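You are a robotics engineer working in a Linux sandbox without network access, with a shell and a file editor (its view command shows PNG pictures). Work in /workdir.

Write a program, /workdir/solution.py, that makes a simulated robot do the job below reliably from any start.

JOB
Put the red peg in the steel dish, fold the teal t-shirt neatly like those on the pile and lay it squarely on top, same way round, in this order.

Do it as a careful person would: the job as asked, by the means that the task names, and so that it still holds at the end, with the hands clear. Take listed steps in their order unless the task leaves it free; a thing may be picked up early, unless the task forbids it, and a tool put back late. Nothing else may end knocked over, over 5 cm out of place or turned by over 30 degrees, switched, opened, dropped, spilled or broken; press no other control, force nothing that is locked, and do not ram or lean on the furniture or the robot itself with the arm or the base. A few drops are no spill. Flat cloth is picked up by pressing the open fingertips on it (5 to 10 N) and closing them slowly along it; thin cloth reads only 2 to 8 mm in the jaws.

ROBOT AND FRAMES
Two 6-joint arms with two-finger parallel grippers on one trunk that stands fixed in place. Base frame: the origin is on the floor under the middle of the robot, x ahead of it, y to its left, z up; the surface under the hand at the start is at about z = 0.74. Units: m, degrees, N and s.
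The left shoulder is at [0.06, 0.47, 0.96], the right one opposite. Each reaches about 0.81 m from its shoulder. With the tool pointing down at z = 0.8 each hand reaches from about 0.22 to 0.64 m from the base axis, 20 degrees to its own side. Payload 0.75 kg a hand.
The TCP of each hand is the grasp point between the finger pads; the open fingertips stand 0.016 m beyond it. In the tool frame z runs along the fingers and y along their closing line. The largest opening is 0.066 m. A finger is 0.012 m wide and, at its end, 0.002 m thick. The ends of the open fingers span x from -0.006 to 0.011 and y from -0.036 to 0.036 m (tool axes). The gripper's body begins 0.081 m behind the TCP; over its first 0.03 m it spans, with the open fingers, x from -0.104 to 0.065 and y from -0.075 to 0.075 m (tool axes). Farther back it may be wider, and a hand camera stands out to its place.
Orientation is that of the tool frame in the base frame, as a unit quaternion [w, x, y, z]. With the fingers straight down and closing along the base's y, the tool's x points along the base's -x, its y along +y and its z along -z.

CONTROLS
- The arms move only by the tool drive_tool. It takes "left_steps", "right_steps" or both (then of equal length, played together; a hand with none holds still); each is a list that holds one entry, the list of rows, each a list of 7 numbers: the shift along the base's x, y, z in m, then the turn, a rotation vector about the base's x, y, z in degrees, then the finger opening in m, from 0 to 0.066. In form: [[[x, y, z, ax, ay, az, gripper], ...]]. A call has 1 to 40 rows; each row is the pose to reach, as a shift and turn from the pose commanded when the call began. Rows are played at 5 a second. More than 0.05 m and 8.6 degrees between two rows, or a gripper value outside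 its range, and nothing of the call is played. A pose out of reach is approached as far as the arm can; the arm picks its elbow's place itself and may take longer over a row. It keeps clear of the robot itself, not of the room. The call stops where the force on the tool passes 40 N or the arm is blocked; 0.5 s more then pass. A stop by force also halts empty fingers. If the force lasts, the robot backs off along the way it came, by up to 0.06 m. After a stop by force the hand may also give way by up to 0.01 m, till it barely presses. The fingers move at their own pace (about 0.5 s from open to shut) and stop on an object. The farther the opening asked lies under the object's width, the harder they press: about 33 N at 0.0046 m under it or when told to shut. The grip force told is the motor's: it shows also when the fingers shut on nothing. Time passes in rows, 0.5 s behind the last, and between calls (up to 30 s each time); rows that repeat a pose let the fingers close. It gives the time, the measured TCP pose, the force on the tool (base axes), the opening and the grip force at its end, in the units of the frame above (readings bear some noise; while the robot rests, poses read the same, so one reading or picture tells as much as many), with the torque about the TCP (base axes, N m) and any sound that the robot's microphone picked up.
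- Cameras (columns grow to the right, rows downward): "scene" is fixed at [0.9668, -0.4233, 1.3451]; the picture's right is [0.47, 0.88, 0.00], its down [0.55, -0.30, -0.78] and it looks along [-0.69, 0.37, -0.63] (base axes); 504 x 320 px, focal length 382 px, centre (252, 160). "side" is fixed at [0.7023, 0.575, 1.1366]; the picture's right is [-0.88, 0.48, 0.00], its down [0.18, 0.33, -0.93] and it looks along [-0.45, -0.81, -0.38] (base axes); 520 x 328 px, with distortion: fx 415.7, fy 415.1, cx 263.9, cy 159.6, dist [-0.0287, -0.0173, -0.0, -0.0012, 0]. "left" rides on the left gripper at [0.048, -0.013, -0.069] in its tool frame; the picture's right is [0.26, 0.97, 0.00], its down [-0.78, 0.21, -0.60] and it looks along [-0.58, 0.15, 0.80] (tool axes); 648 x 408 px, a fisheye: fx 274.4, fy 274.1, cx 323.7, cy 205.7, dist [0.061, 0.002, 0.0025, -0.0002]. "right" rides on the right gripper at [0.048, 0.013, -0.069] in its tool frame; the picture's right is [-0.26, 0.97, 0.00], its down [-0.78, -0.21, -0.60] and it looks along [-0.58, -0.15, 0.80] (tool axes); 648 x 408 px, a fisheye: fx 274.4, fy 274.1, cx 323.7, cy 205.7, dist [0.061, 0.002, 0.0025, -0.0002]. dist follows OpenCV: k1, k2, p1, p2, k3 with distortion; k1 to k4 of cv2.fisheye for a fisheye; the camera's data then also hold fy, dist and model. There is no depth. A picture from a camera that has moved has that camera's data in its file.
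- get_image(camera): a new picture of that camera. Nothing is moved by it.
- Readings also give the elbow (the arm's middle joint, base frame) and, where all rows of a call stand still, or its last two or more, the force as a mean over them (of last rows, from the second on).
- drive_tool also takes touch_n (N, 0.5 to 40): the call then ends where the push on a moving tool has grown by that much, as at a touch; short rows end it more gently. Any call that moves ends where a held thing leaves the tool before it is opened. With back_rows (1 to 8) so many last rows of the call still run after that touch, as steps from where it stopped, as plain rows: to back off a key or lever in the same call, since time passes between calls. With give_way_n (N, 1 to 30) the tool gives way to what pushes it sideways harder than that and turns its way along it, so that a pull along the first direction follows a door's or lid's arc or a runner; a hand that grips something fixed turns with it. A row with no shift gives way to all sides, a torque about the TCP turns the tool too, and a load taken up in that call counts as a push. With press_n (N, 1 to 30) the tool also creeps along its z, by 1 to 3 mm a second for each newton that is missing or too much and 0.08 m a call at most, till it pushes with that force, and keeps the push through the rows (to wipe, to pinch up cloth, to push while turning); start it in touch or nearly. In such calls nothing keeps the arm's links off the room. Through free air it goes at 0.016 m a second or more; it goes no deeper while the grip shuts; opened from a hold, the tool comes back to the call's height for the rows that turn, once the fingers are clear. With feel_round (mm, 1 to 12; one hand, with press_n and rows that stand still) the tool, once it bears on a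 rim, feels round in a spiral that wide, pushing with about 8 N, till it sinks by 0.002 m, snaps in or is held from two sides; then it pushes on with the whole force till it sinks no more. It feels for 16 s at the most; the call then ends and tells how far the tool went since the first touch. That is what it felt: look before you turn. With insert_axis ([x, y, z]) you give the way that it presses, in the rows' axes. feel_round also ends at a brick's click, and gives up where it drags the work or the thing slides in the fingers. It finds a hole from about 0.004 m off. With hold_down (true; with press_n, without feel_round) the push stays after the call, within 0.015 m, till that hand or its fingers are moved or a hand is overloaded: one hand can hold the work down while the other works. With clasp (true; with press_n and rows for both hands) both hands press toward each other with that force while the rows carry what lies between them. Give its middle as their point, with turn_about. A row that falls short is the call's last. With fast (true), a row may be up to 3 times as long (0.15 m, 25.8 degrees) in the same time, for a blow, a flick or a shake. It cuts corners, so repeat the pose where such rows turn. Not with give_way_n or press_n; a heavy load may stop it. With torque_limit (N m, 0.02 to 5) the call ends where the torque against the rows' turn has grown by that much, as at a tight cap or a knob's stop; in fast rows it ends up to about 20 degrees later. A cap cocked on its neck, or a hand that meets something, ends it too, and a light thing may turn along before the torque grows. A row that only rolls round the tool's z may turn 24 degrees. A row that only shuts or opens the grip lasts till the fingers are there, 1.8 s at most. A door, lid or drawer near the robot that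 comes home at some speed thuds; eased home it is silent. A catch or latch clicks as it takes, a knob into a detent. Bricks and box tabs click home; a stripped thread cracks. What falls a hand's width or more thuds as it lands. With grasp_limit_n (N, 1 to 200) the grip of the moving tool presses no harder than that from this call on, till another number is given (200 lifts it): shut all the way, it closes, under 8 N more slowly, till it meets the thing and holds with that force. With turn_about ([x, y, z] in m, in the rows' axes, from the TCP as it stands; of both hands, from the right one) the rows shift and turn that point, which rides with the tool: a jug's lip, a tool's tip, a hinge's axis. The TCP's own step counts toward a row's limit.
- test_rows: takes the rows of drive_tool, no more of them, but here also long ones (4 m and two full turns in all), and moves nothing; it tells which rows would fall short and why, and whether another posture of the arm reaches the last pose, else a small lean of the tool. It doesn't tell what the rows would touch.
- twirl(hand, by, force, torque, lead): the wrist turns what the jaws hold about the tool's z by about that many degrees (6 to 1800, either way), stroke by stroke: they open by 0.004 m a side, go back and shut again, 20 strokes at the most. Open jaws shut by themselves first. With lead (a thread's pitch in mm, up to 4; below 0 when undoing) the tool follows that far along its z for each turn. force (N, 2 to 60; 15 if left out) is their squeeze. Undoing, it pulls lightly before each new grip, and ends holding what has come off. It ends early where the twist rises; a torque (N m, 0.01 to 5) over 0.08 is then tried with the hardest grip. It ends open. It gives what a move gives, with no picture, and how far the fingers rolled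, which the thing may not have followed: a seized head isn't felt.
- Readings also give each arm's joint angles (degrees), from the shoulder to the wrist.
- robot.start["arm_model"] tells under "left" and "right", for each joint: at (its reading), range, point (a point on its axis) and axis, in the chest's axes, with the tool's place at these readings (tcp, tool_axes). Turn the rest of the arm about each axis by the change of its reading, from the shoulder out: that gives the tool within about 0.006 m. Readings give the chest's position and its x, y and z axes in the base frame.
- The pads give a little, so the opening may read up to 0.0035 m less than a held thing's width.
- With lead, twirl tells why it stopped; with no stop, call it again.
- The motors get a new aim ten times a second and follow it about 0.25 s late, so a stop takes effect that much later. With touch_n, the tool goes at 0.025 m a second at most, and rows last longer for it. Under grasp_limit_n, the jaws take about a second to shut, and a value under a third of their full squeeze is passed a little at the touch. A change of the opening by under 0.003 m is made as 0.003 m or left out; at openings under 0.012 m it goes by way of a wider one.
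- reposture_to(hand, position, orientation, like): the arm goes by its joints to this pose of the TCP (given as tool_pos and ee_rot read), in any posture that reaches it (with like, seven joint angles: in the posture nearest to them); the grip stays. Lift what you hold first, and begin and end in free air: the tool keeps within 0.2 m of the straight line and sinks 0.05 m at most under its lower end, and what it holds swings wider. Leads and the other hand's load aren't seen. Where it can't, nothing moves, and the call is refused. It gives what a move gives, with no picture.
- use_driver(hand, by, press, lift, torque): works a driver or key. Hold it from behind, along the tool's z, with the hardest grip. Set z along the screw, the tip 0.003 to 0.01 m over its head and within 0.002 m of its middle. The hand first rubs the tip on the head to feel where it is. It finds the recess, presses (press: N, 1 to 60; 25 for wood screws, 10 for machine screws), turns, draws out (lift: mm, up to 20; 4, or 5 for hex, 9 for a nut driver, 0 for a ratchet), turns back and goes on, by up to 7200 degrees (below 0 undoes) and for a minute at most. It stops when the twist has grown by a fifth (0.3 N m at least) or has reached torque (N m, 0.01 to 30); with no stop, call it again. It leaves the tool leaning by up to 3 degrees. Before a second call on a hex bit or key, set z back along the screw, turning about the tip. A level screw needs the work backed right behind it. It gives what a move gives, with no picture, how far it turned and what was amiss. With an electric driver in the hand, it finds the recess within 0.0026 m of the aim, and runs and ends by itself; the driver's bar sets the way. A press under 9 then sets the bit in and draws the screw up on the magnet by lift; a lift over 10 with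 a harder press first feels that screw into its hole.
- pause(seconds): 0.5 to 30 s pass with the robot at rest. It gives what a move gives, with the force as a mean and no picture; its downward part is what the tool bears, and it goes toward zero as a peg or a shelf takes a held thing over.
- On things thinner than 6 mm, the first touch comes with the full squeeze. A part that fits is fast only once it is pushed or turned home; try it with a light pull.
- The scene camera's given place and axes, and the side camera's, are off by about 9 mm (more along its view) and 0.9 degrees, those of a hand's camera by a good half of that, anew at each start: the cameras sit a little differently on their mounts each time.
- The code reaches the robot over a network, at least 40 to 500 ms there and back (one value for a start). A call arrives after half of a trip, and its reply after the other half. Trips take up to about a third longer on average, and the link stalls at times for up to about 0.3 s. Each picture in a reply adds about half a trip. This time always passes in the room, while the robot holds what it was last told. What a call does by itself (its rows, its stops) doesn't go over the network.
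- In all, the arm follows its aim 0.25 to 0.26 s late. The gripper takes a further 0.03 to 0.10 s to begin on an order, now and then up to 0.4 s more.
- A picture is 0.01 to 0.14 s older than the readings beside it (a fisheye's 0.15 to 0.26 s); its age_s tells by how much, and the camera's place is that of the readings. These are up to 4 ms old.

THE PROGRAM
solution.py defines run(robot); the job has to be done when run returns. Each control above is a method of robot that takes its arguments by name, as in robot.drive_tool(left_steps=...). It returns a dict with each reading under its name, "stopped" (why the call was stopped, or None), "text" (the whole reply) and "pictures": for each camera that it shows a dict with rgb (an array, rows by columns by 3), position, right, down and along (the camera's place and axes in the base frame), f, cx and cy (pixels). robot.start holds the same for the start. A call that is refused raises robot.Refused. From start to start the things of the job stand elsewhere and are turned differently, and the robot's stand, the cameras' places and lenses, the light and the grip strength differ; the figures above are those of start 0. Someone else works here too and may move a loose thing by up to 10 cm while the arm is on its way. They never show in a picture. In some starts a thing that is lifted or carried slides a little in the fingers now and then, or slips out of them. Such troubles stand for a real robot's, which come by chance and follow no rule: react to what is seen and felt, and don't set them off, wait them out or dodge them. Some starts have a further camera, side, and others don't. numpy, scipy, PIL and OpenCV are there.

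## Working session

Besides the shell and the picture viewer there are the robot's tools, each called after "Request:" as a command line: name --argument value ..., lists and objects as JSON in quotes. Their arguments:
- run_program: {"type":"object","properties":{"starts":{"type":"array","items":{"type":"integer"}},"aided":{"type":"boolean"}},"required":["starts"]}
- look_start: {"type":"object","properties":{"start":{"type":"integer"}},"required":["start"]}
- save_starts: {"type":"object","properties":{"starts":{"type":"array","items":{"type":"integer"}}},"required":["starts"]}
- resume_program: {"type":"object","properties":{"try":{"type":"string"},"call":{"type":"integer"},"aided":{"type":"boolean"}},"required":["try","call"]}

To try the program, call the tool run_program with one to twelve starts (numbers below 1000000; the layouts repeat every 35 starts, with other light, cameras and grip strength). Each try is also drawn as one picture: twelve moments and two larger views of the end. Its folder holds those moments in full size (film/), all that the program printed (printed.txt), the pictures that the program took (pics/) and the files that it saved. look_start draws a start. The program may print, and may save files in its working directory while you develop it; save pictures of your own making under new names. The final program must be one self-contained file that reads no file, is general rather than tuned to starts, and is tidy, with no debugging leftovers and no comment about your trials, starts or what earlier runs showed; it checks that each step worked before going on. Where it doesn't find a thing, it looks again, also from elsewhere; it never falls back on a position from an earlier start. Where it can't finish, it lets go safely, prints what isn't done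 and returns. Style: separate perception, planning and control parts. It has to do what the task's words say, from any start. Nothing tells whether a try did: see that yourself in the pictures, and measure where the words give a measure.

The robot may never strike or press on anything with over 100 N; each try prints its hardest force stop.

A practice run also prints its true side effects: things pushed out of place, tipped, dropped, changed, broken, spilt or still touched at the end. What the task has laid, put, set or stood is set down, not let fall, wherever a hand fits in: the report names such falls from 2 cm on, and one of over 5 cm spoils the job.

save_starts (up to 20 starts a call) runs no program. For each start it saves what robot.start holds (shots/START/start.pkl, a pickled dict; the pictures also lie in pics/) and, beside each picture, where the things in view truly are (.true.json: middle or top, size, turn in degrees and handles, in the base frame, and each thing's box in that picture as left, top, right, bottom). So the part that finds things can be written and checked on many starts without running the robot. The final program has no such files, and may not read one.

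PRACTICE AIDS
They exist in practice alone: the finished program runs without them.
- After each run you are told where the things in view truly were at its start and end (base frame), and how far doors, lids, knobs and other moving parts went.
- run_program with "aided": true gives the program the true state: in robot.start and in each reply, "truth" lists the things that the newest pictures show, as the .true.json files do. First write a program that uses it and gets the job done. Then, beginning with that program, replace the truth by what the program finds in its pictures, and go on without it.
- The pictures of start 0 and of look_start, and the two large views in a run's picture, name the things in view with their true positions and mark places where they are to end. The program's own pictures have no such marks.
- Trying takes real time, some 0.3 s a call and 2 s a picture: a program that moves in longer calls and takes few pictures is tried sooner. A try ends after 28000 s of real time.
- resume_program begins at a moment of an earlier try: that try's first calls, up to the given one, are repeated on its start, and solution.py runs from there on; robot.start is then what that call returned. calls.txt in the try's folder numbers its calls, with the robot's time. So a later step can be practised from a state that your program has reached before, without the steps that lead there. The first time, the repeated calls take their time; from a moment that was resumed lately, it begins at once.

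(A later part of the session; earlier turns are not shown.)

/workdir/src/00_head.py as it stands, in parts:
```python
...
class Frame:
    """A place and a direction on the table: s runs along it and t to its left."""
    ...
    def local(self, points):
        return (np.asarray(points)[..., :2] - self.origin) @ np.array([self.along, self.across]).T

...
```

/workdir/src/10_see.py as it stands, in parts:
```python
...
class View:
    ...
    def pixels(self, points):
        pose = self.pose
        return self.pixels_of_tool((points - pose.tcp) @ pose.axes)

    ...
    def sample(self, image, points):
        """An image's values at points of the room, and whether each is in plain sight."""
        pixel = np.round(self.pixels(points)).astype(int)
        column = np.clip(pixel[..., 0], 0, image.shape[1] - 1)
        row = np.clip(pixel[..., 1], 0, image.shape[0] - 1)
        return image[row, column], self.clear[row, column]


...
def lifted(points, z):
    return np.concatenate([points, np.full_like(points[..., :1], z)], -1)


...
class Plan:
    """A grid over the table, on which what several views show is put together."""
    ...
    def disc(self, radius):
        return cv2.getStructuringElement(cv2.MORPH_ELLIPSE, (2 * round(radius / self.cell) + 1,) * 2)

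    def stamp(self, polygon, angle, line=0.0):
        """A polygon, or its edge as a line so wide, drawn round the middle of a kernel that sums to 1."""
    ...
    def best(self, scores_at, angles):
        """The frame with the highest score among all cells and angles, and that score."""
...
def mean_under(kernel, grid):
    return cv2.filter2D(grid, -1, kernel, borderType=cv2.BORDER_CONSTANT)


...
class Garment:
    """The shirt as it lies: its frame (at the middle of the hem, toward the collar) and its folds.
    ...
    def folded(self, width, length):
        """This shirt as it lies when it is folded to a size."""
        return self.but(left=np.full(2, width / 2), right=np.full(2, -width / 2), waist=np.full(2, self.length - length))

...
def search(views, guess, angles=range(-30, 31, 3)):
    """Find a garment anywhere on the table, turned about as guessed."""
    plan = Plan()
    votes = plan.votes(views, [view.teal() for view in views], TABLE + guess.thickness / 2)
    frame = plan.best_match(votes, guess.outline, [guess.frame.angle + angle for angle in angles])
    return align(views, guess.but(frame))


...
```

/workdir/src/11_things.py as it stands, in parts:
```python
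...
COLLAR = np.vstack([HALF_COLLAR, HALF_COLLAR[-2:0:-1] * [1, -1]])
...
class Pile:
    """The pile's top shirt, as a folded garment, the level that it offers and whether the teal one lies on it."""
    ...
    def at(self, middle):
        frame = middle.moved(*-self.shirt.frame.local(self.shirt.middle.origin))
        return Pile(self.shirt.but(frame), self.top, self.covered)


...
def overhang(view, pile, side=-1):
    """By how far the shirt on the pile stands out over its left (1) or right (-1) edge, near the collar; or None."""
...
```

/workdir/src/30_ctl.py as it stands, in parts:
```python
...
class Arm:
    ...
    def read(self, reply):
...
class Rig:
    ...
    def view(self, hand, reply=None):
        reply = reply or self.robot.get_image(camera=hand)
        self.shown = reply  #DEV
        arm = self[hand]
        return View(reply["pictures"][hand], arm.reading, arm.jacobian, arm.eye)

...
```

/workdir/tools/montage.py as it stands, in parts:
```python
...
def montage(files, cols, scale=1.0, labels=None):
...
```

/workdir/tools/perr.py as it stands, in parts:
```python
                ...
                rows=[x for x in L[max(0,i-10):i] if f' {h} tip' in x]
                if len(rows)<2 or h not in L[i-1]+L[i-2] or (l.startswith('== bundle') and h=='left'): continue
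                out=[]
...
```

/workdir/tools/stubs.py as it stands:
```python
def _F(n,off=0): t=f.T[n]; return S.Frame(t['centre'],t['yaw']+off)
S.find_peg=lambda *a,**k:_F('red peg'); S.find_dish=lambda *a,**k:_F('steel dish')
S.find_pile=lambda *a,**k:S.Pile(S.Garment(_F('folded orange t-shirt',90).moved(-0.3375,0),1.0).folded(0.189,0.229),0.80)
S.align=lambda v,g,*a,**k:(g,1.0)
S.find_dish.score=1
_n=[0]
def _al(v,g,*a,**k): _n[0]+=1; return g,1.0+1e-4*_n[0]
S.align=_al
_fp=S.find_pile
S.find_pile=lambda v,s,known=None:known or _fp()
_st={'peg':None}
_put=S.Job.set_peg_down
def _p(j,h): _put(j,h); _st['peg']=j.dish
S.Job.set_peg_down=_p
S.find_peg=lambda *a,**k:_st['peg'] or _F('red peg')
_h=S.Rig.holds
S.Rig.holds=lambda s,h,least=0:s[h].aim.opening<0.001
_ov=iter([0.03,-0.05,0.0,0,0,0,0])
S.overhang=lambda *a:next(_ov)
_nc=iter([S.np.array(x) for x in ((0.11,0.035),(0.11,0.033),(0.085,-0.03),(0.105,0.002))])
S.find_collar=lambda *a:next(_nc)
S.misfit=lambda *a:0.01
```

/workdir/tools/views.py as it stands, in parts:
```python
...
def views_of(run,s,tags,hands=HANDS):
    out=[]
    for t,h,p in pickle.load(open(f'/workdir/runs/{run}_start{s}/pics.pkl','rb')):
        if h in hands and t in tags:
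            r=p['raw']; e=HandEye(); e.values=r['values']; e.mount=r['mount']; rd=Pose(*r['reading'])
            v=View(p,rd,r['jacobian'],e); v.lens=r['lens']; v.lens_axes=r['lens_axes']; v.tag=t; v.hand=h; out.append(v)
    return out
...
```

```bash
cd /workdir && cat tools/dry.py | head -70; grep -n "== laying" -B3 -A45 runs/029_start13/log.txt | cut -c1-210 | head -75
```

```text
# offline check: perfect robot, perception stubbed out
import sys,os,pickle,numpy as np,importlib.util,json,glob
from scipy.spatial.transform import Rotation as Rot
class Fake:
    class Refused(Exception): pass
    def __init__(s,k,S):
        s.start=pickle.load(open(f'/workdir/shots/{k}/start.pkl','rb')); s.T={}; s.S=S
        for f in glob.glob(f'/workdir/shots/{k}/pics/*.true.json'):
            for t in json.load(open(f))['things']: s.T[t['name']]=t
        s.r=dict(s.start); s.r['text']=''; s.r['stopped']=None; s.K={h:S.Chain(s.start,h) for h in S.HANDS}
    def drive_tool(s,left_steps=None,right_steps=None,**kw):
        r=dict(s.r); tr={}
        for h,st in(('left',left_steps),('right',right_steps)):
            q=r[h+'_ee_rot']; R=Rot.from_quat([*q[1:],q[0]]); p=np.array(r[h+'_tool_pos']); tr[h]=[(p,R)]*40
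            if st:
                a=np.array(st[0]); n=len(a); assert n<=40
                assert np.linalg.norm(np.diff(np.vstack([np.zeros(3),a[:,:3]]),axis=0),axis=1).max()<=0.05
                tr[h]=[(p+x[:3],Rot.from_rotvec(x[3:6],degrees=True)*R) for x in a]
                j=np.array(r[h+'_joint angles'])[[0,1,3,4,5,6]]
                for p,R in tr[h][::3]+tr[h][-1:]: j=s.K[h].inverse(s.S.Pose(p,R.as_matrix(),0),j)[0]
                r[h+'_joint angles']=np.insert(j,2,0)
                r[h+'_tool_pos']=p.tolist(); q=R.as_quat(); r[h+'_ee_rot']=[q[3],*q[:3]]; r[h+'_width']=max(0.003,a[-1,6])
        B=np.array([[x,y,z] for x,yy in((-0.104,0.04),(-0.07,0.04),(-0.03,0.075),(0,0.075),(0.035,0.075),(0.065,0.035)) for y in(-yy,-yy/2,0,yy/2,yy) for z in(-0.081,-0.105,-0.13,-0.15)]+[[0,y,z] for y in(-.036,.036) for z in(0.016,-0.03)])
        g=min(np.linalg.norm((tr['left'][i][0]+tr['left'][i][1].apply(B))[:,None]-(tr['right'][i][0]+tr['right'][i][1].apply(B)),axis=-1).min() for i in range(n))
        if g<0.035: s.S.log('  HANDS CLOSE',round(g,3))
        r['clock']+=n*0.2+0.6; s.r=r; return r
    def get_image(s,camera): return {'pictures':s.start['pictures'],'text':''}
    def pause(s,seconds): return s.r
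for k in map(int,sys.argv[1].split(',')):
    os.chdir('/tmp'); sp=importlib.util.spec_from_file_location('S','/workdir/solution.py'); S=importlib.util.module_from_spec(sp); sp.loader.exec_module(S)
    f=Fake(k,S); sh=f.T['teal t-shirt']; oc=np.array(sh['own_corners'])[:,:2]; hem=(oc[0]+oc[1])/2
    S.Arm.LAG=np.zeros(6); S.dump=lambda:0; S.find_mount=lambda v:np.zeros(3); S.FAKE=f
    S.calibrate=lambda v,e:(S.Garment(S.Frame(hem,S.bearing(np.array(sh['neck'][:2])-hem)),1.0),1.0)
    S.align=lambda v,g,**k:(g,1.0); S.search=lambda v,g,*a,**k:(g,1.0)
    if os.path.exists('/workdir/tools/stubs.py'): exec(open('/workdir/tools/stubs.py').read())
    S.run(f); t=''; bad={}
    for l in open('/tmp/log.txt').read().split('\n'):
        if l.startswith('=='): t=l
        if l.startswith(('  UNR','  PLA','  TAB','  HAN','  WRI','  ROL')): bad.setdefault((t,*l.split()[:2]),[]).append(l)
    print('start',k,'clock %.0f'%f.r['clock']); [print('  ',k[0],len(b),b[len(b)//2]) for k,b in bad.items()]
277-t=312.2 right tip [ 0.312 -0.213  0.895] err [-2.  1.  3.] dR [-0.1 -0.9 -0.2] F [12.6  7.8 -1.7] w 0.0077
278-t=314.4 left tip [ 0.253 -0.116  0.834] err [-0.  3.  3.] dR [-0.6 -0.5 -0.2] F [ 1.5 -2.7  5.7] w 0.008
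279-t=314.4 right tip [ 0.26  -0.222  0.829] err [-3. -2. -1.] dR [-0.5 -0.3  0.2] F [3.5 0.9 6.6] w 0.0077
280:== laying
281-  truth {'centre': [0.323, -0.164, 0.815], 'top_z': 0.856, 'own_corners': [[0.412, -0.088, 0.807], [0.418, -0.204, 0.813], [0.341, -0.102, 0.816], [0.377, -0.229, 0.818]], 'lies_open': 0.25, 'neck': [0.439,
282-  truth {'centre': [0.323, -0.164, 0.815], 'top_z': 0.856, 'own_corners': [[0.412, -0.088, 0.807], [0.418, -0.204, 0.813], [0.341, -0.102, 0.816], [0.377, -0.229, 0.818]], 'lies_open': 0.25, 'neck': [0.439,
283-  OVERHANG 0.002 skew -1.0
284-t=319.2 left tip [ 0.259 -0.123  0.894] err [ 6. -4.  3.] dR [-0.5 -0.2  0.4] F [ 0.3 -3.  -6.3] w 0.024
285-t=319.2 right tip [ 0.267 -0.218  0.895] err [4. 2. 5.] dR [ 0.2 -1.1  0.1] F [-0.3 -0.1 -6.6] w 0.0236
286-t=322.6 left tip [0.349 0.141 0.936] err [-2.  4. -5.] dR [ 1.2  2.7 -0.4] F [ 5.1 -6.8 -4.1] w 0.066
287-== on pile
288-t=325.2 right tip [ 0.348 -0.172  1.059] err [ 3.  2. -2.] dR [-1.2  0.3  0.3] F [-13.3 -15.9 -11.4] w 0.0656
289-  truth {'centre': [0.318, -0.164, 0.814], 'top_z': 0.838, 'own_corners': [[0.41, -0.087, 0.806], [0.417, -0.202, 0.812], [0.337, -0.101, 0.816], [0.376, -0.228, 0.818]], 'lies_open': 0.29, 'neck': [0.438, 
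290-t=329.2 right tip [ 0.333 -0.156  1.058] err [-1.  2. -2.] dR [-0.9 -0.2 -0. ] F [12.2 12.7  6.7] w 0.0656
291-  NAPE [103. -21.] height 0.012
292-  EXP neck ( 105  -21   2) cor (-117  -72  23) (  91  -99   7) (  73  105   1) (-111   79  22) top 36 [([0.331, -0.159], -84.0), ([0.339, -0.154], -85.0)]
293-  END {'name': 'teal t-shirt', 'centre': [0.318, -0.164, 0.814], 'corners': [[0.222, -0.243, 0.825], [0.432, -0.248, 0.809], [0.393, -0.047, 0.803], [0.212, -0.092, 0.824]], 'top_z': 0.838, 'own_corners': [
294-  END {'name': 'folded orange t-shirt', 'centre': [0.331, -0.159, 0.792], 'size': [0.189, 0.229, 0.021], 'yaw': -84.0, 'tilt': 0, 'foot_top_z': [0.782, 0.802]}
295-  END {'name': 'folded yellow t-shirt', 'centre': [0.344, -0.154, 0.771], 'size': [0.189, 0.229, 0.021], 'yaw': -84.0, 'tilt': 0, 'foot_top_z': [0.758, 0.783]}
296-  END {'name': 'folded red t-shirt', 'centre': [0.339, -0.154, 0.75], 'size': [0.189, 0.229, 0.021], 'yaw': -85.0, 'tilt': 0, 'foot_top_z': [0.738, 0.762]}
297-== stroke
298-t=332.6 right tip [ 0.381 -0.177  0.865] err [-3. -6. -2.] dR [-1.  -0.1  0.7] F [0.1 1.4 5.6] w 0.0496
299-t=333.7 right tip [ 0.383 -0.174  0.832] err [-1. -4.  0.] dR [-0.5 -0.4  0.7] F [3.4 3.3 5.1] w 0.0496
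300-t=335.3 right tip [ 0.385 -0.172  0.811] err [ 1. -2.  4.] dR [-0.1 -0.7  0.2] F [ 4.2  2.9 12.6] w 0.05
301-t=337.5 right tip [ 0.379 -0.142  0.811] err [2. 1. 4.] dR [-0.3 -0.6 -0.4] F [-10.9 -12.8   1.8] w 0.0496
302-t=338.8 right tip [ 0.38  -0.139  0.869] err [3. 3. 2.] dR [-0.4 -0.6 -0.5] F [-0.9 -2.3 -8.3] w 0.0496
303-== on pile
304-t=342.2 right tip [ 0.346 -0.172  1.067] err [2. 1. 7.] dR [ 0.2  1.7 -0.3] F [-3.7 -6.1 -9.8] w 0.0656
305-  truth {'centre': [0.318, -0.158, 0.813], 'top_z': 0.837, 'own_corners': [[0.408, -0.081, 0.807], [0.417, -0.198, 0.806], [0.331, -0.093, 0.816], [0.379, -0.216, 0.816]], 'lies_open': 0.28, 'neck': [0.437,
306-t=346.3 right tip [ 0.333 -0.155  1.055] err [-1.  3. -6.] dR [-0.   0.5 -0.5] F [14.7 16.2  8.8] w 0.0656
307-  NAPE [102.   1.] height 0.012
308-  EXP neck ( 107    5   4) cor (-105  -79  17) ( 100  -74   8) (  99   88   9) (-114   79  19) top 35 [([0.331, -0.159], -84.0), ([0.339, -0.154], -85.0)]
309-  END {'name': 'teal t-shirt', 'centre': [0.318, -0.158, 0.813], 'corners': [[0.235, -0.249, 0.819], [0.438, -0.222, 0.81], [0.42, -0.061, 0.811], [0.209, -0.092, 0.821]], 'top_z': 0.837, 'own_corners': [[0
310-  END {'name': 'folded orange t-shirt', 'centre': [0.331, -0.159, 0.792], 'size': [0.189, 0.229, 0.021], 'yaw': -84.0, 'tilt': 0, 'foot_top_z': [0.782, 0.802]}
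311-  END {'name': 'folded yellow t-shirt', 'centre': [0.344, -0.154, 0.771], 'size': [0.189, 0.229, 0.021], 'yaw': -84.0, 'tilt': 0, 'foot_top_z': [0.758, 0.783]}
312-  END {'name': 'folded red t-shirt', 'centre': [0.339, -0.154, 0.75], 'size': [0.189, 0.229, 0.021], 'yaw': -85.0, 'tilt': 0, 'foot_top_z': [0.738, 0.762]}
313-  SHIRT [-0.004 -0.202] 6.6 {'left': [0.075, 0.113], 'right': [-0.084, -0.084], 'waist': [0.219, 0.218]} q 0.79
314-  OFF edges [ 1. 13.  4. -5. 11. -6.]
315-== return
316-t=349.7 right tip [ 0.347 -0.261  1.039] err [ 2. -2. -2.] dR [-0.5 -0.5  0.2] F [14.2  9.5  6.4] w 0.0656
317-t=354.3 left tip [ 0.321 -0.053  0.87 ] err [ 3. -3.  7.] dR [ 1.3  1.6 -1.1] F [-7.8 12.9  2.7] w 0.066
318-t=356.1 left tip [ 0.314 -0.043  0.765] err [-4.  6. -3.] dR [ 1.5  1.3 -0.3] F [ 1.3 -1.4  4.2] w 0.066
319-t=357.6 left tip [ 0.319 -0.049  0.751] err [1. 0. 8.] dR [-0.4  0.1 -0.1] F [-9.6 19.3 18.6] w 0.0653
320-t=359.6 left tip [ 0.324 -0.11   0.752] err [1. 1. 4.] dR [ 0.4  0.3 -0.7] F [-8.3 16.4  6.6] w 0.066
321-t=360.8 left tip [ 0.323 -0.103  0.752] err [ 1. -2.  4.] dR [-0.1 -0.1  0.2] F [  7.7 -18.6  -5.4] w 0.066
322-t=362.7 left tip [ 0.327 -0.102  0.873] err [ 5. -2. -5.] dR [ 1.   0.1 -0.2] F [ 0.1 -0.4 -8.4] w 0.066
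323-t=366.1 left tip [0.332 0.252 0.988] err [-2.  1. -2.] dR [-0.2  0.1 -0.6] F [10.1 -8.5 -1.1] w 0.066
324-t=369.9 right tip [ 0.32  -0.103  0.864] err [-2. -1.  1.] dR [-2.5 -0.8  0.5] F [ -9.1 -21.3  -0.8] w 0.0656
325-t=371.6 right tip [ 0.318 -0.104  0.766] err [-4. -3. -1.] dR [-1.4 -0.4  0.8] F [2.2 6.6 4.7] w 0.0656
```

```bash
cd /workdir; cmp solution.py final_v3.py && echo same; cat tools/t_collar.py; cat tools/stubs.py; sed -n 110,174p src/10_see.py
```

```text
same
import sys,time; sys.path.insert(0,'tools'); from views import *; from montage import montage
ims=[];labs=[]
for s in sys.argv[2].split(','):
    N=views_of(sys.argv[1],s,['side','pile'],['right']); T=things(s)['folded orange t-shirt']
    F=Frame(T['centre'],T['yaw']+90); pl=Plan(F,(-0.14,0.14),(-0.12,0.12),0.0015)
    for v in N:
        uv=v.pixels(lifted(pl.points,0.802)).astype(np.float32)[::-1,::-1]
        ims.append(cv2.remap(v.rgb,uv[...,0].copy(),uv[...,1].copy(),cv2.INTER_CUBIC)[:,:,::-1].copy()); labs.append(s)
cv2.imwrite('viz/m1.png',montage(ims,9,1.0,labs))
def _F(n,off=0): t=f.T[n]; return S.Frame(t['centre'],t['yaw']+off)
S.find_peg=lambda *a,**k:_F('red peg'); S.find_dish=lambda *a,**k:_F('steel dish')
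S.find_pile=lambda *a,**k:S.Pile(S.Garment(_F('folded orange t-shirt',90).moved(-0.3375,0),1.0).folded(0.189,0.229),0.80)
S.align=lambda v,g,*a,**k:(g,1.0)
S.find_dish.score=1
_n=[0]
def _al(v,g,*a,**k): _n[0]+=1; return g,1.0+1e-4*_n[0]
S.align=_al
_fp=S.find_pile
S.find_pile=lambda v,s,known=None:known or _fp()
_st={'peg':None}
_put=S.Job.set_peg_down
def _p(j,h): _put(j,h); _st['peg']=j.dish
S.Job.set_peg_down=_p
S.find_peg=lambda *a,**k:_st['peg'] or _F('red peg')
_h=S.Rig.holds
S.Rig.holds=lambda s,h,least=0:s[h].aim.opening<0.001
_ov=iter([0.03,-0.05,0.0,0,0,0,0])
S.overhang=lambda *a:next(_ov)
_nc=iter([S.np.array(x) for x in ((0.11,0.035),(0.11,0.033),(0.085,-0.03),(0.105,0.002))])
S.find_collar=lambda *a:next(_nc)
S.misfit=lambda *a:0.01
        return cv2.morphologyEx((self.warm() | self.teal()).astype(np.uint8), cv2.MORPH_CLOSE, np.ones((9, 9))) > 0

    def glints(self):
        """How far each pixel is on a thin, bright and colourless line (0 to 1)."""
        light = np.log(self.colour.mean(-1) + 10)
        ridge = cv2.morphologyEx(light, cv2.MORPH_TOPHAT, cv2.getStructuringElement(cv2.MORPH_ELLIPSE, (11, 11)))
        coloured = cv2.dilate((self.warm() | self.teal()).astype(np.uint8), np.ones((7, 7))) > 0
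        return np.where(coloured, 0, np.clip(ridge / 0.15 - 0.3, 0, 1))

    def border(self, mask, count=300):
        """Rays (tool axes) through the border of a mask's large blobs, where nothing hides it."""
        contours = cv2.findContours(mask.astype(np.uint8), cv2.RETR_EXTERNAL, cv2.CHAIN_APPROX_NONE)[0]
        points = np.vstack([c[:, 0] for c in contours if cv2.contourArea(c) > 300] + [np.zeros((0, 2), int)])
        value = self.colour.max(-1)
        robot = (value < 0.45 * np.median(value[self.clear])) & ~mask
        robot = cv2.dilate(cv2.morphologyEx(robot.astype(np.uint8), cv2.MORPH_OPEN, np.ones((7, 7))), np.ones((9, 9)))
        points = points[(self.clear & (robot == 0))[points[:, 1], points[:, 0]]]
        rays = self.tool_rays(points.astype(float))
        rays = rays[self.cast(rays)[1][:, 2] < -0.25]
        return rays[::max(1, len(rays) // count)]

    def sample(self, image, points):
        """An image's values at points of the room, and whether each is in plain sight."""
        pixel = np.round(self.pixels(points)).astype(int)
        column = np.clip(pixel[..., 0], 0, image.shape[1] - 1)
        row = np.clip(pixel[..., 1], 0, image.shape[0] - 1)
        return image[row, column], self.clear[row, column]


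def on_level(lens, rays, z):
    return lens[:2] + rays[..., :2] * (z - lens[2]) / np.minimum(rays[..., 2:], -0.05)


def lifted(points, z):
    return np.concatenate([points, np.full_like(points[..., :1], z)], -1)


def find_mount(views):
    """The camera's offset on its hand, from where the open fingers show against the brighter room."""
    view = views[0]
    light = np.log(np.max([v.colour.max(-1) for v in views], 0) + 10)
    share = np.linspace(0.08, 0.92, 12)[:, None]
    points, normals = [], []
    for side in (-1, 1):
        edges = (FINGER_EDGES + [0, view.reading.opening / 2, 0]) * [1, side, 1]
        inside = view.pixels_of_tool(edges.mean((0, 1)))
        for start, end in edges:
            points.append(start + share * (end - start))
            pixel = view.pixels_of_tool(points[-1])
            normal = np.gradient(pixel, axis=0)[:, ::-1] * [1, -1]
            normal *= np.sign(((pixel - inside) * normal).sum(1, keepdims=True))
            normals.append(normal / np.linalg.norm(normal, axis=1, keepdims=True))
    points, normals = np.vstack(points), np.vstack(normals)
    grid = np.indices((9, 9, 9)).reshape(3, -1).T - 4
    offset = np.zeros(3)
    for step, reach in ((0.0025, 5.0), (0.001, 2.5), (0.0004, 1.5)):
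        offsets = offset + grid * step
        pixel = view.pixels_of_tool(points - offsets[:, None])
        outer, inner = (map_coordinates(light, np.moveaxis((pixel + k * normals)[..., ::-1], -1, 0), order=1,
                                        mode="nearest") for k in (reach, -reach))
        score = np.clip(outer - inner, -0.6, 0.6).mean(1) - 160 * (offsets ** 2).sum(1)
        offset = offsets[score.argmax()]
    return view.eye.mount + offset
```

```bash
cd /workdir && cat tools/views.py; cat tools/collartest2.py | head -40; grep -n "FINGER_HULLS\s*=" -A8 src/10_see.py
```

```text
import pickle,glob,json,numpy as np
exec(''.join(open(f).read() for f in sorted(glob.glob('/workdir/src/[0-3]*.py'))))
def views_of(run,s,tags,hands=HANDS):
    out=[]
    for t,h,p in pickle.load(open(f'/workdir/runs/{run}_start{s}/pics.pkl','rb')):
        if h in hands and t in tags:
            r=p['raw']; e=HandEye(); e.values=r['values']; e.mount=r['mount']; rd=Pose(*r['reading'])
            v=View(p,rd,r['jacobian'],e); v.lens=r['lens']; v.lens_axes=r['lens_axes']; v.tag=t; v.hand=h; out.append(v)
    return out
def things(s):
    T={}
    for f in glob.glob(f'/workdir/shots/{int(s)%35}/pics/*.true.json'):
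        for t in json.load(open(f))['things']: T[t['name']]=t
    return T
import sys,re; sys.path.insert(0,'tools')
from views import *
def log(*a): pass
def shirt_of(l,scale=1.0):
    m=re.match(r'\s*SHIRT \[(.*?)\] (\S+) (\{.*\})',l); return Garment(Frame(np.array(m[1].split(),float),float(m[2])),scale,{k:np.array(v) for k,v in eval(m[3]).items()})
def centred(g):
    a,b=(g.folds['left']+g.folds['right'])/2; h=(g.folds['left']-g.folds['right'])/2
    return g.but(g.frame.moved(0,a,bearing([g.length,b-a])),left=h,right=-h)
rows=[]
for run in sys.argv[1].split(','):
  for s in range(35):
    try: L=open(f'runs/{run}_start{s}/log.txt').read().split('\n')
    except Exception: continue
    if '== half over' not in L: continue
    e=max(i for i,l in enumerate(L) if l=='== half lifted'); o=max(i for i,l in enumerate(L) if l=='== half over')
    found=shirt_of([l for l in L[e:] if 'SHIRT' in l][0]); strip=shirt_of([l for l in L[:e] if 'SHIRT' in l][-1])
    tl=[eval(l[8:]) for l in L[e:o] if l.startswith('  truth')]
    if not tl: continue
    vl=views_of(run,s,('half lifted',))[-2:]
    mid=lambda g:(g.folds['left'][1]+g.folds['right'][1])/2
    def err(g,t,m=None): return (g.frame.local(np.array(t['neck']))-[0.436,mid(g) if m is None else m])*1e3
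    r=[err(found,tl[-1]),err(found,tl[-1],0)]
    c=centred(strip)
    for slack,radius in((0.003,0.11),(0.008,0.11),(0.008,0.13)):
        g,q=max((align(vl,c.but(c.frame.moved(-d,0)),(0.44,0),0.03,slack,radius=radius) for d in 0.29+np.array([-0.03,0,0.03])),key=lambda p:p[1])
        r+=[err(g,tl[-1]),err(g,tl[-1],0)]
    g2=align(vl,g,(0.44,0),0.03,0.003,radius=0.11)[0]; r+=[err(g2,tl[-1]),err(g2,tl[-1],0)]
    rows.append(r); print(run,s,' '.join('(%3d %3d)'%tuple(x) for x in r),round(q,2),np.round([g.folds['left'][1],g.folds['right'][1]],3),round(g.frame.angle,1),flush=True)
rows=np.array(rows); print('mean',rows.mean(0).round(1).tolist()); print('sd',rows.std(0).round(1).tolist())
9:FINGER_HULLS = (
10-    np.vstack([FINGER_EDGES.reshape(-1, 3), [(-0.032, 0.008, -0.075), (0.026, 0.03, -0.06), (0.026, 0.006, -0.06)]]),
11-    np.array([(x, y, z) for x in (-0.02, 0.021) for y, z in
12-              ((0.012, -0.025), (0.021, -0.024), (0.04, -0.03), (0.052, -0.05), (0.05, -0.08), (0.01, -0.08))]))
13-
14-# The right half of a t-shirt's outline, from the middle of its hem to the nape.
15-HALF_SHIRT = np.array([(0, 0), (0, -0.167), (0.261, -0.167), (0.247, -0.207), (0.338, -0.259), (0.347, -0.253),
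16-                       (0.40, -0.167), (0.438, -0.072), (0.452, -0.054), (0.442, -0.04), (0.437, -0.02), (0.436, 0)])
17-SHIRT = np.vstack([HALF_SHIRT, HALF_SHIRT[-2:0:-1] * [1, -1]])
```

```bash
cd /workdir && cat > tools/t_sides.py <<'EOF'
import sys,re; sys.path.insert(0,'tools'); from views import *; from montage import montage
def log(*a): pass
def profile(view,pile,side):
    plan = Plan(pile.shirt.middle, (-0.1, 0.11), (-0.16, 0.16), 0.002)
    teal, seen = view.sample(view.teal(), lifted(plan.points, pile.top + 0.008))
    out = side * plan.local[..., 1]; r=[]
    for row,hit,sn in list(zip(out, teal & seen & (out > 0.04),seen))[::10]:
        if not hit.any(): r.append('  .'); continue
        e=row[hit].max(); ok=sn[(row>e)&(row<e+0.005)].all()
        r.append('%3d'%((e-pile.shirt.width/2)*1e3) if ok else '  x')
    return ' '.join(r)
ims=[];labs=[]
for s in '1 11 12 13 14 32 36 47 51 6 65'.split():
    L=open(f'runs/029_start{s}/log.txt').read().split('\n'); i=L.index('== bundle')
    l=[x for x in L[:i] if 'THINGS' in x][-1]; m=re.search(r'pile \(\((\[.*?\]), (\S+)\), array\((\[.*\])\)',l)
    c,a,(w,ln,top)=eval(m[1]),float(m[2]),eval(m[3])
    g=Garment(Frame((0,0),0),1.0).folded(w,ln); pile=Pile(g,top).at(Frame(c,a))
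    V=views_of('029',s,('laying','on pile')); lay=[v for v in V if v.tag=='laying'][-2:]; on=[v for v in V if v.tag=='on pile'][:2]
    f=lambda x:'None' if x is None else '%4d'%(x*1e3)
    print(s,w,top,'held L R',f(overhang(lay[0],pile,1)),f(overhang(lay[1],pile,-1)),'| top L R',*[f(overhang(v,pile,sd)) for v in on for sd in(1,-1)])
    for v,sd,n in((lay[0],1,'held L'),(on[0],1,'70 L'),(on[1],1,'0 L'),(lay[1],-1,'held R'),(on[0],-1,'70 R'),(on[1],-1,'0 R')): print('     %7s'%n,profile(v,pile,sd))
    pl=Plan(pile.shirt.middle,(-0.15,0.15),(-0.14,0.14),0.0012)
    for v in [lay[0]]+on:
        uv=v.pixels(lifted(pl.points,top+0.008)).astype(np.float32)[::-1,::-1]
        im=cv2.remap(v.rgb,uv[...,0].copy(),uv[...,1].copy(),cv2.INTER_CUBIC)[:,:,::-1].copy()
        for sd in(-1,1): im[::3,int((0.14+sd*w/2)/0.0012)]=(0,0,255)
        ims.append(im); labs.append(s)
cv2.imwrite('viz/m1.png',montage(ims[:24],6,1.0,labs[:24]))
EOF
python3 tools/t_sides.py
```

```text
1 0.179 0.793 held L R   -8   -7 | top L R   10    6   -7    8
      held L   .   4   x   .   x   x   x   x   x   x   8
        70 L   0   x   x   x   0   2   8  10  10   8 -17
         0 L   .  -3  -1  -1  -1   2   4   6   x   x -21
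      held R   . -17 -13  -9  -7  -9  -7  -7  -5  -7   x
        70 R   x   x  -9  -5  -5  -1   0   4   6   6 -19
         0 R -11  -7  -7  -3  -3   0   4   6   8   6 -25
11 0.181 0.797 held L R   -6    9 | top L R   19   13   15   13
      held L   .   .   x   x   x   x   x   x   x   .   .
        70 L   0   0   1   x   x   9  11  17  19  15 -36
         0 L   .   x  -2   0   1   5   9  13  17   9 -42
      held R   . -16  -8  -4  -2   0   3   9   9   x   x
        70 R   x   x   x   0   3   7  11  11  13  11 -20
         0 R  -4  -2   1   1   7  11  11  15  15  11   .
12 0.175 0.799 held L R  -15    0 | top L R   18    0   14    2
      held L   .   6   x   x   x   x   x   x   x   x   .
        70 L  14   8   x   x   x  16  18  20  18  14  -7
         0 L   .   x   6   8  10  12  14  16  14   x   .
      held R   .  -9  -1  -3  -3  -1   0   0   0   0  -3
        70 R   x   x  -3  -3  -3  -1  -1  -1   0  -1 -43
         0 R  -5  -3  -3  -3   0   2   0   2   4   2 -45
13 0.179 0.795 held L R    1    2 | top L R   13   12   14   14
      held L   .  -3   x   x   x   x   x   x   x  12   4
        70 L   0   0   2   x   x  10  12  12  14  -5 -17
         0 L   .   x   2   6   8  10  12  14  16   8   x
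      held R   .  -9   0   2   2   2   0   2   4   8   8
        70 R   x   x   4   4   8   8  10  12  12  10  -3
         0 R   4   4   6   6   8  10  12  14  14  12  -3
14 0.183 0.79 held L R  -13   -7 | top L R   20   12   20   10
      held L   .   x   x   x   x   x   x   x   x   x   x
        70 L  -1   0   x   4   6   8  12  16  20  20   0
         0 L   .   x   2   6  10  10  12  18  22  24   x
      held R   . -17 -13 -13 -11 -11 -11 -11  -7  -5  -3
        70 R   x   x   x   6   6  10  10  12  12  12   6
         0 R   4   4   4   6   8  10  10  12  12  10   4
32 0.18 0.791 held L R  -22   -5 | top L R   13    5    0    7
      held L   .   0   x   x   x   x   x   x   x   .   .
        70 L   0   x   x   x   6  10  14  14  14  10  -9
         0 L   .   x   2   2   4   8  10  12   x   x   x
      held R   . -14 -10 -12 -12 -12 -10  -8  -4   0   x
        70 R   x   x   x   0   0   3   3   5   5   5   1
         0 R  -4  -2  -2   1   1   3   7   5   5   7   5
36 0.178 0.796 held L R  -20    2 | top L R    5   12    0   14
      held L   .   x   x   x   x   x   x   x   x   x   x
        70 L -10 -12 -10   x  -8  -6   0   1   5   7   5
         0 L   x -12 -12 -10 -10  -8  -6  -2   1   x   x
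      held R   . -19 -13  -9  -9  -9  -5  -1   4   8   8
        70 R   x   x  -5  -1   2   6   8  12  12  14  -1
         0 R  -3  -1  -1   0   4   8  10  12  14  14  -5
47 0.18 0.791 held L R   -4   -4 | top L R   12   11   12    9
      held L   .  -1   x   x   x   x   x   x   x   x   .
        70 L   x   x   0   2   4   6   8  10  12  14  12
         0 L   .   x   0   2   4   6   8  10   x   x   x
      held R   . -28 -22 -20 -16 -10  -8  -6  -2  -2   x
        70 R   x   x   x  -2   1   3   5   7  11  11  11
         0 R -22  -8  -4   0   1   3   7   9   9  11   9
51 0.175 0.797 held L R   -8    0 | top L R   14    2   12    2
      held L   .   x   .   x   x   x   x   x   x   x   .
        70 L   6   6   x   x   x  12  14  14  14  14   6
         0 L   .   4   4   4   6   8  10  12  12   x   x
      held R   . -23 -15 -11  -9  -9  -7  -3   0   2 -11
        70 R   x   x -13 -11  -9  -7  -5   0   2  -1  -5
         0 R -11 -11 -11  -9  -5  -3  -1   2   4  -5  -7
6 0.179 0.794 held L R  -22    4 | top L R    2    8    2    8
      held L   .   x   x   x   x   x   x   x   x   x   x
        70 L  -1  -3   x  -3  -3  -1   0   2   4   0 -35
         0 L   .  -3  -3  -3  -1  -1   0   2   4   x -39
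      held R   .  -7  -5  -5  -1   0   2   2   4   4 -17
        70 R   x   x  -5  -3  -1   0   4   6   8   2 -19
         0 R  -7  -7  -5  -1   0   2   4   8  10   2 -17
65 0.179 0.798 held L R  -27   -3 | top L R   10    0   10    2
      held L   .  -1   .   .   x   x   x   x   x   .   .
        70 L   0   2   0   x   2   6   6  10  12  10  -1
         0 L   .   x  -1   0   2   4   6  10  12   x   x
      held R   . -15  -5  -1   0   2   2  -1  -5  -5  -7
        70 R   x   x   x  -1   0   0   0   0   0   0 -19
         0 R  -3  -3  -1  -1   0   0   0   2   4   2 -15
```

View /workdir/viz/m1.png

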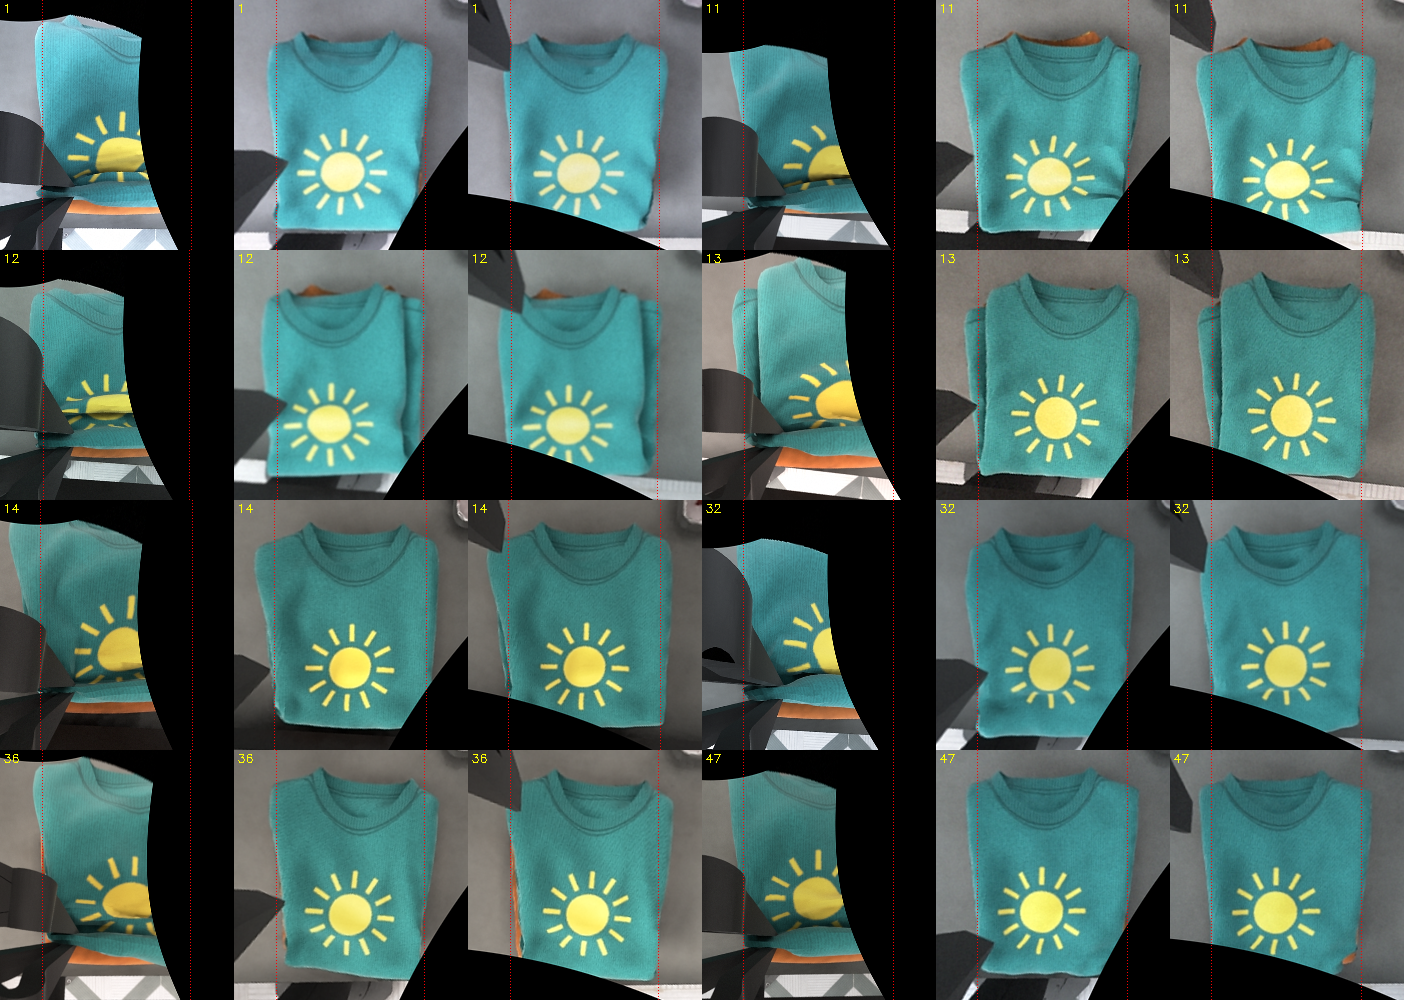

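```bash
cd /workdir && cat > tools/t_angle.py <<'EOF'
import sys,re; sys.path.insert(0,'tools'); from views import *; from montage import montage
def log(*a): pass
def collar(view,pile):
    middle = pile.shirt.middle
    plan = Plan(middle, (-0.02, 0.17), (-0.13, 0.13), 0.0013); points=lifted(plan.points, pile.top + 0.012)
    light = cv2.GaussianBlur(np.log(view.sample(view.colour[..., 1], points)[0] + 10), (0, 0), 0.8)
    cloth = cv2.erode(np.logical_and(*view.sample(view.teal(), points)).astype(np.uint8), plan.disc(0.004))
    dark = np.minimum(cv2.morphologyEx(light, cv2.MORPH_BLACKHAT, plan.disc(0.005)), 0.12) * cloth
    nape, score = plan.best(lambda angle: mean_under(plan.stamp(COLLAR, angle, 0.004), dark), middle.angle + np.arange(-15, 16, 3))
    return (middle.local(nape.origin)*1e3).round().tolist(),round(nape.angle-middle.angle)
ims=[];labs=[]
for s in '11 12 13 36'.split():
    L=open(f'runs/029_start{s}/log.txt').read().split('\n'); i=L.index('== bundle')
    l=[x for x in L[:i] if 'THINGS' in x][-1]; m=re.search(r'pile \(\((\[.*?\]), (\S+)\), array\((\[.*\])\)',l)
    c,a,(w,ln,top)=eval(m[1]),float(m[2]),eval(m[3])
    pile=Pile(Garment(Frame((0,0),0),1.0).folded(w,ln),top).at(Frame(c,a))
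    on=views_of('029',s,('on pile',)); print(s,[collar(v,pile) for v in on]); print('\n'.join(x[:100] for x in L if 'EXP' in x))
    pl=Plan(pile.shirt.middle,(-0.15,0.15),(-0.14,0.14),0.0008)
    for v in on[::2]:
        uv=v.pixels(lifted(pl.points,top+0.008)).astype(np.float32)[::-1,::-1]
        ims.append(cv2.remap(v.rgb,uv[...,0].copy(),uv[...,1].copy(),cv2.INTER_CUBIC)[:,:,::-1].copy()); labs.append(s)
cv2.imwrite('viz/m1.png',montage(ims,4,1.0,labs))
EOF
python3 tools/t_angle.py; grep -h -A6 "== stroke" runs/029_start{11,12,13,36}/log.txt | cut -c1-130
```

```text
11 [([90.0, -9.0], -6), ([87.0, -12.0], -6), ([100.0, -0.0], -6), ([96.0, -4.0], -3)]
  EXP neck (  88   -9   2) cor (-119  -83  20) (  77  -98  16) (  73  100  15) (-120   73  23) top 3
  EXP neck (  94   -3   2) cor (-118  -83  20) (  81  -92  14) (  75  104  10) (-118   73  26) top 3
12 [([93.0, 23.0], 9), ([90.0, 19.0], 9), ([98.0, 9.0], 6), ([96.0, 6.0], 3)]
  EXP neck (  91   22   7) cor (-109  -75  21) (  83  -83  15) (  82  101   6) (-117   85  12) top 3
  EXP neck (  96   10   2) cor (-110  -74  20) (  83  -89  15) (  79   99   6) (-115   85  14) top 3
13 [([102.0, -22.0], -6), ([105.0, -22.0], -9), ([101.0, -0.0], -12), ([102.0, -1.0], -12)]
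  EXP neck ( 105  -21   2) cor (-117  -72  23) (  91  -99   7) (  73  105   1) (-111   79  22) top 3
  EXP neck ( 107    5   4) cor (-105  -79  17) ( 100  -74   8) (  99   88   9) (-114   79  19) top 3
36 [([107.0, -16.0], -9), ([106.0, -17.0], -9), ([105.0, 5.0], 9), ([102.0, 5.0], 9)]
  EXP neck ( 108  -16   2) cor (-113  -82  14) (  88 -104   2) ( 100   92   8) ( -99   69  30) top 3
  EXP neck ( 109   -0   2) cor (-109  -83  16) (  97  -84  18) ( 101   97  14) (-103   71  28) top 3
== stroke
t=298.7 right tip [ 0.363 -0.173  0.869] err [-3. -6. -0.] dR [-1.  -0.6  0.5] F [1.5 2.8 6.7] w 0.0499
t=299.6 right tip [ 0.364 -0.172  0.835] err [-1. -5.  1.] dR [-0.7 -0.4  0.1] F [1.3 1.4 5. ] w 0.0499
t=301.0 right tip [ 0.364 -0.168  0.813] err [-1. -1.  4.] dR [ 0.2 -0.1  0.1] F [ 1.7  3.2 13.7] w 0.05
t=302.9 right tip [ 0.381 -0.151  0.813] err [1. 1. 4.] dR [0.  0.1 0.2] F [-12.4 -12.4   2.8] w 0.0499
t=304.0 right tip [ 0.382 -0.149  0.871] err [2. 3. 2.] dR [0.5 0.1 0.3] F [-0.7 -0.5 -8.3] w 0.0499
== on pile
--
== stroke
t=276.5 right tip [ 0.364 -0.142  0.871] err [-3. -6. -0.] dR [-1.1 -0.7  0.7] F [ 1.3 -0.2  6.5] w 0.0502
t=277.3 right tip [ 0.364 -0.138  0.835] err [-4. -2. -2.] dR [-0.5 -0.4  0.9] F [1.1 1.7 5.2] w 0.0502
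t=278.6 right tip [ 0.366 -0.135  0.812] err [-2.  1.  1.] dR [-0.1 -0.1  0.2] F [-0.5  0.5  7. ] w 0.0502
t=280.5 right tip [ 0.378 -0.164  0.812] err [-0. -1.  1.] dR [-0.2  0.2  0.1] F [12.4 12.9 -3. ] w 0.0502
t=281.7 right tip [ 0.384 -0.161  0.877] err [5. 2. 5.] dR [-0.2 -0.2 -0.7] F [ 0.8 -0.7 -8.8] w 0.0502
== on pile
--
== stroke
t=332.6 right tip [ 0.381 -0.177  0.865] err [-3. -6. -2.] dR [-1.  -0.1  0.7] F [0.1 1.4 5.6] w 0.0496
t=333.7 right tip [ 0.383 -0.174  0.832] err [-1. -4.  0.] dR [-0.5 -0.4  0.7] F [3.4 3.3 5.1] w 0.0496
t=335.3 right tip [ 0.385 -0.172  0.811] err [ 1. -2.  4.] dR [-0.1 -0.7  0.2] F [ 4.2  2.9 12.6] w 0.05
t=337.5 right tip [ 0.379 -0.142  0.811] err [2. 1. 4.] dR [-0.3 -0.6 -0.4] F [-10.9 -12.8   1.8] w 0.0496
t=338.8 right tip [ 0.38  -0.139  0.869] err [3. 3. 2.] dR [-0.4 -0.6 -0.5] F [-0.9 -2.3 -8.3] w 0.0496
== on pile
--
== stroke
t=293.2 right tip [ 0.403 -0.181  0.868] err [-3. -7. -0.] dR [-0.9 -0.4  0.8] F [2.  3.2 6.2] w 0.0502
t=294.1 right tip [ 0.404 -0.18   0.834] err [-2. -6.  1.] dR [-0.7 -0.6  0.5] F [3.5 0.5 5.8] w 0.0502
t=295.3 right tip [ 0.404 -0.177  0.812] err [-2. -3.  3.] dR [-0.4  0.2  0.1] F [-8.6 -7.8 11.1] w 0.0505
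t=297.2 right tip [ 0.4   -0.151  0.813] err [2. 1. 4.] dR [-0.1 -0.5 -0.5] F [-11.9 -14.    2.9] w 0.0502
t=298.2 right tip [ 0.4   -0.146  0.871] err [2. 7. 2.] dR [-0.5  0.  -0.6] F [-0.1 -1.2 -9.2] w 0.0502
== on pile
```

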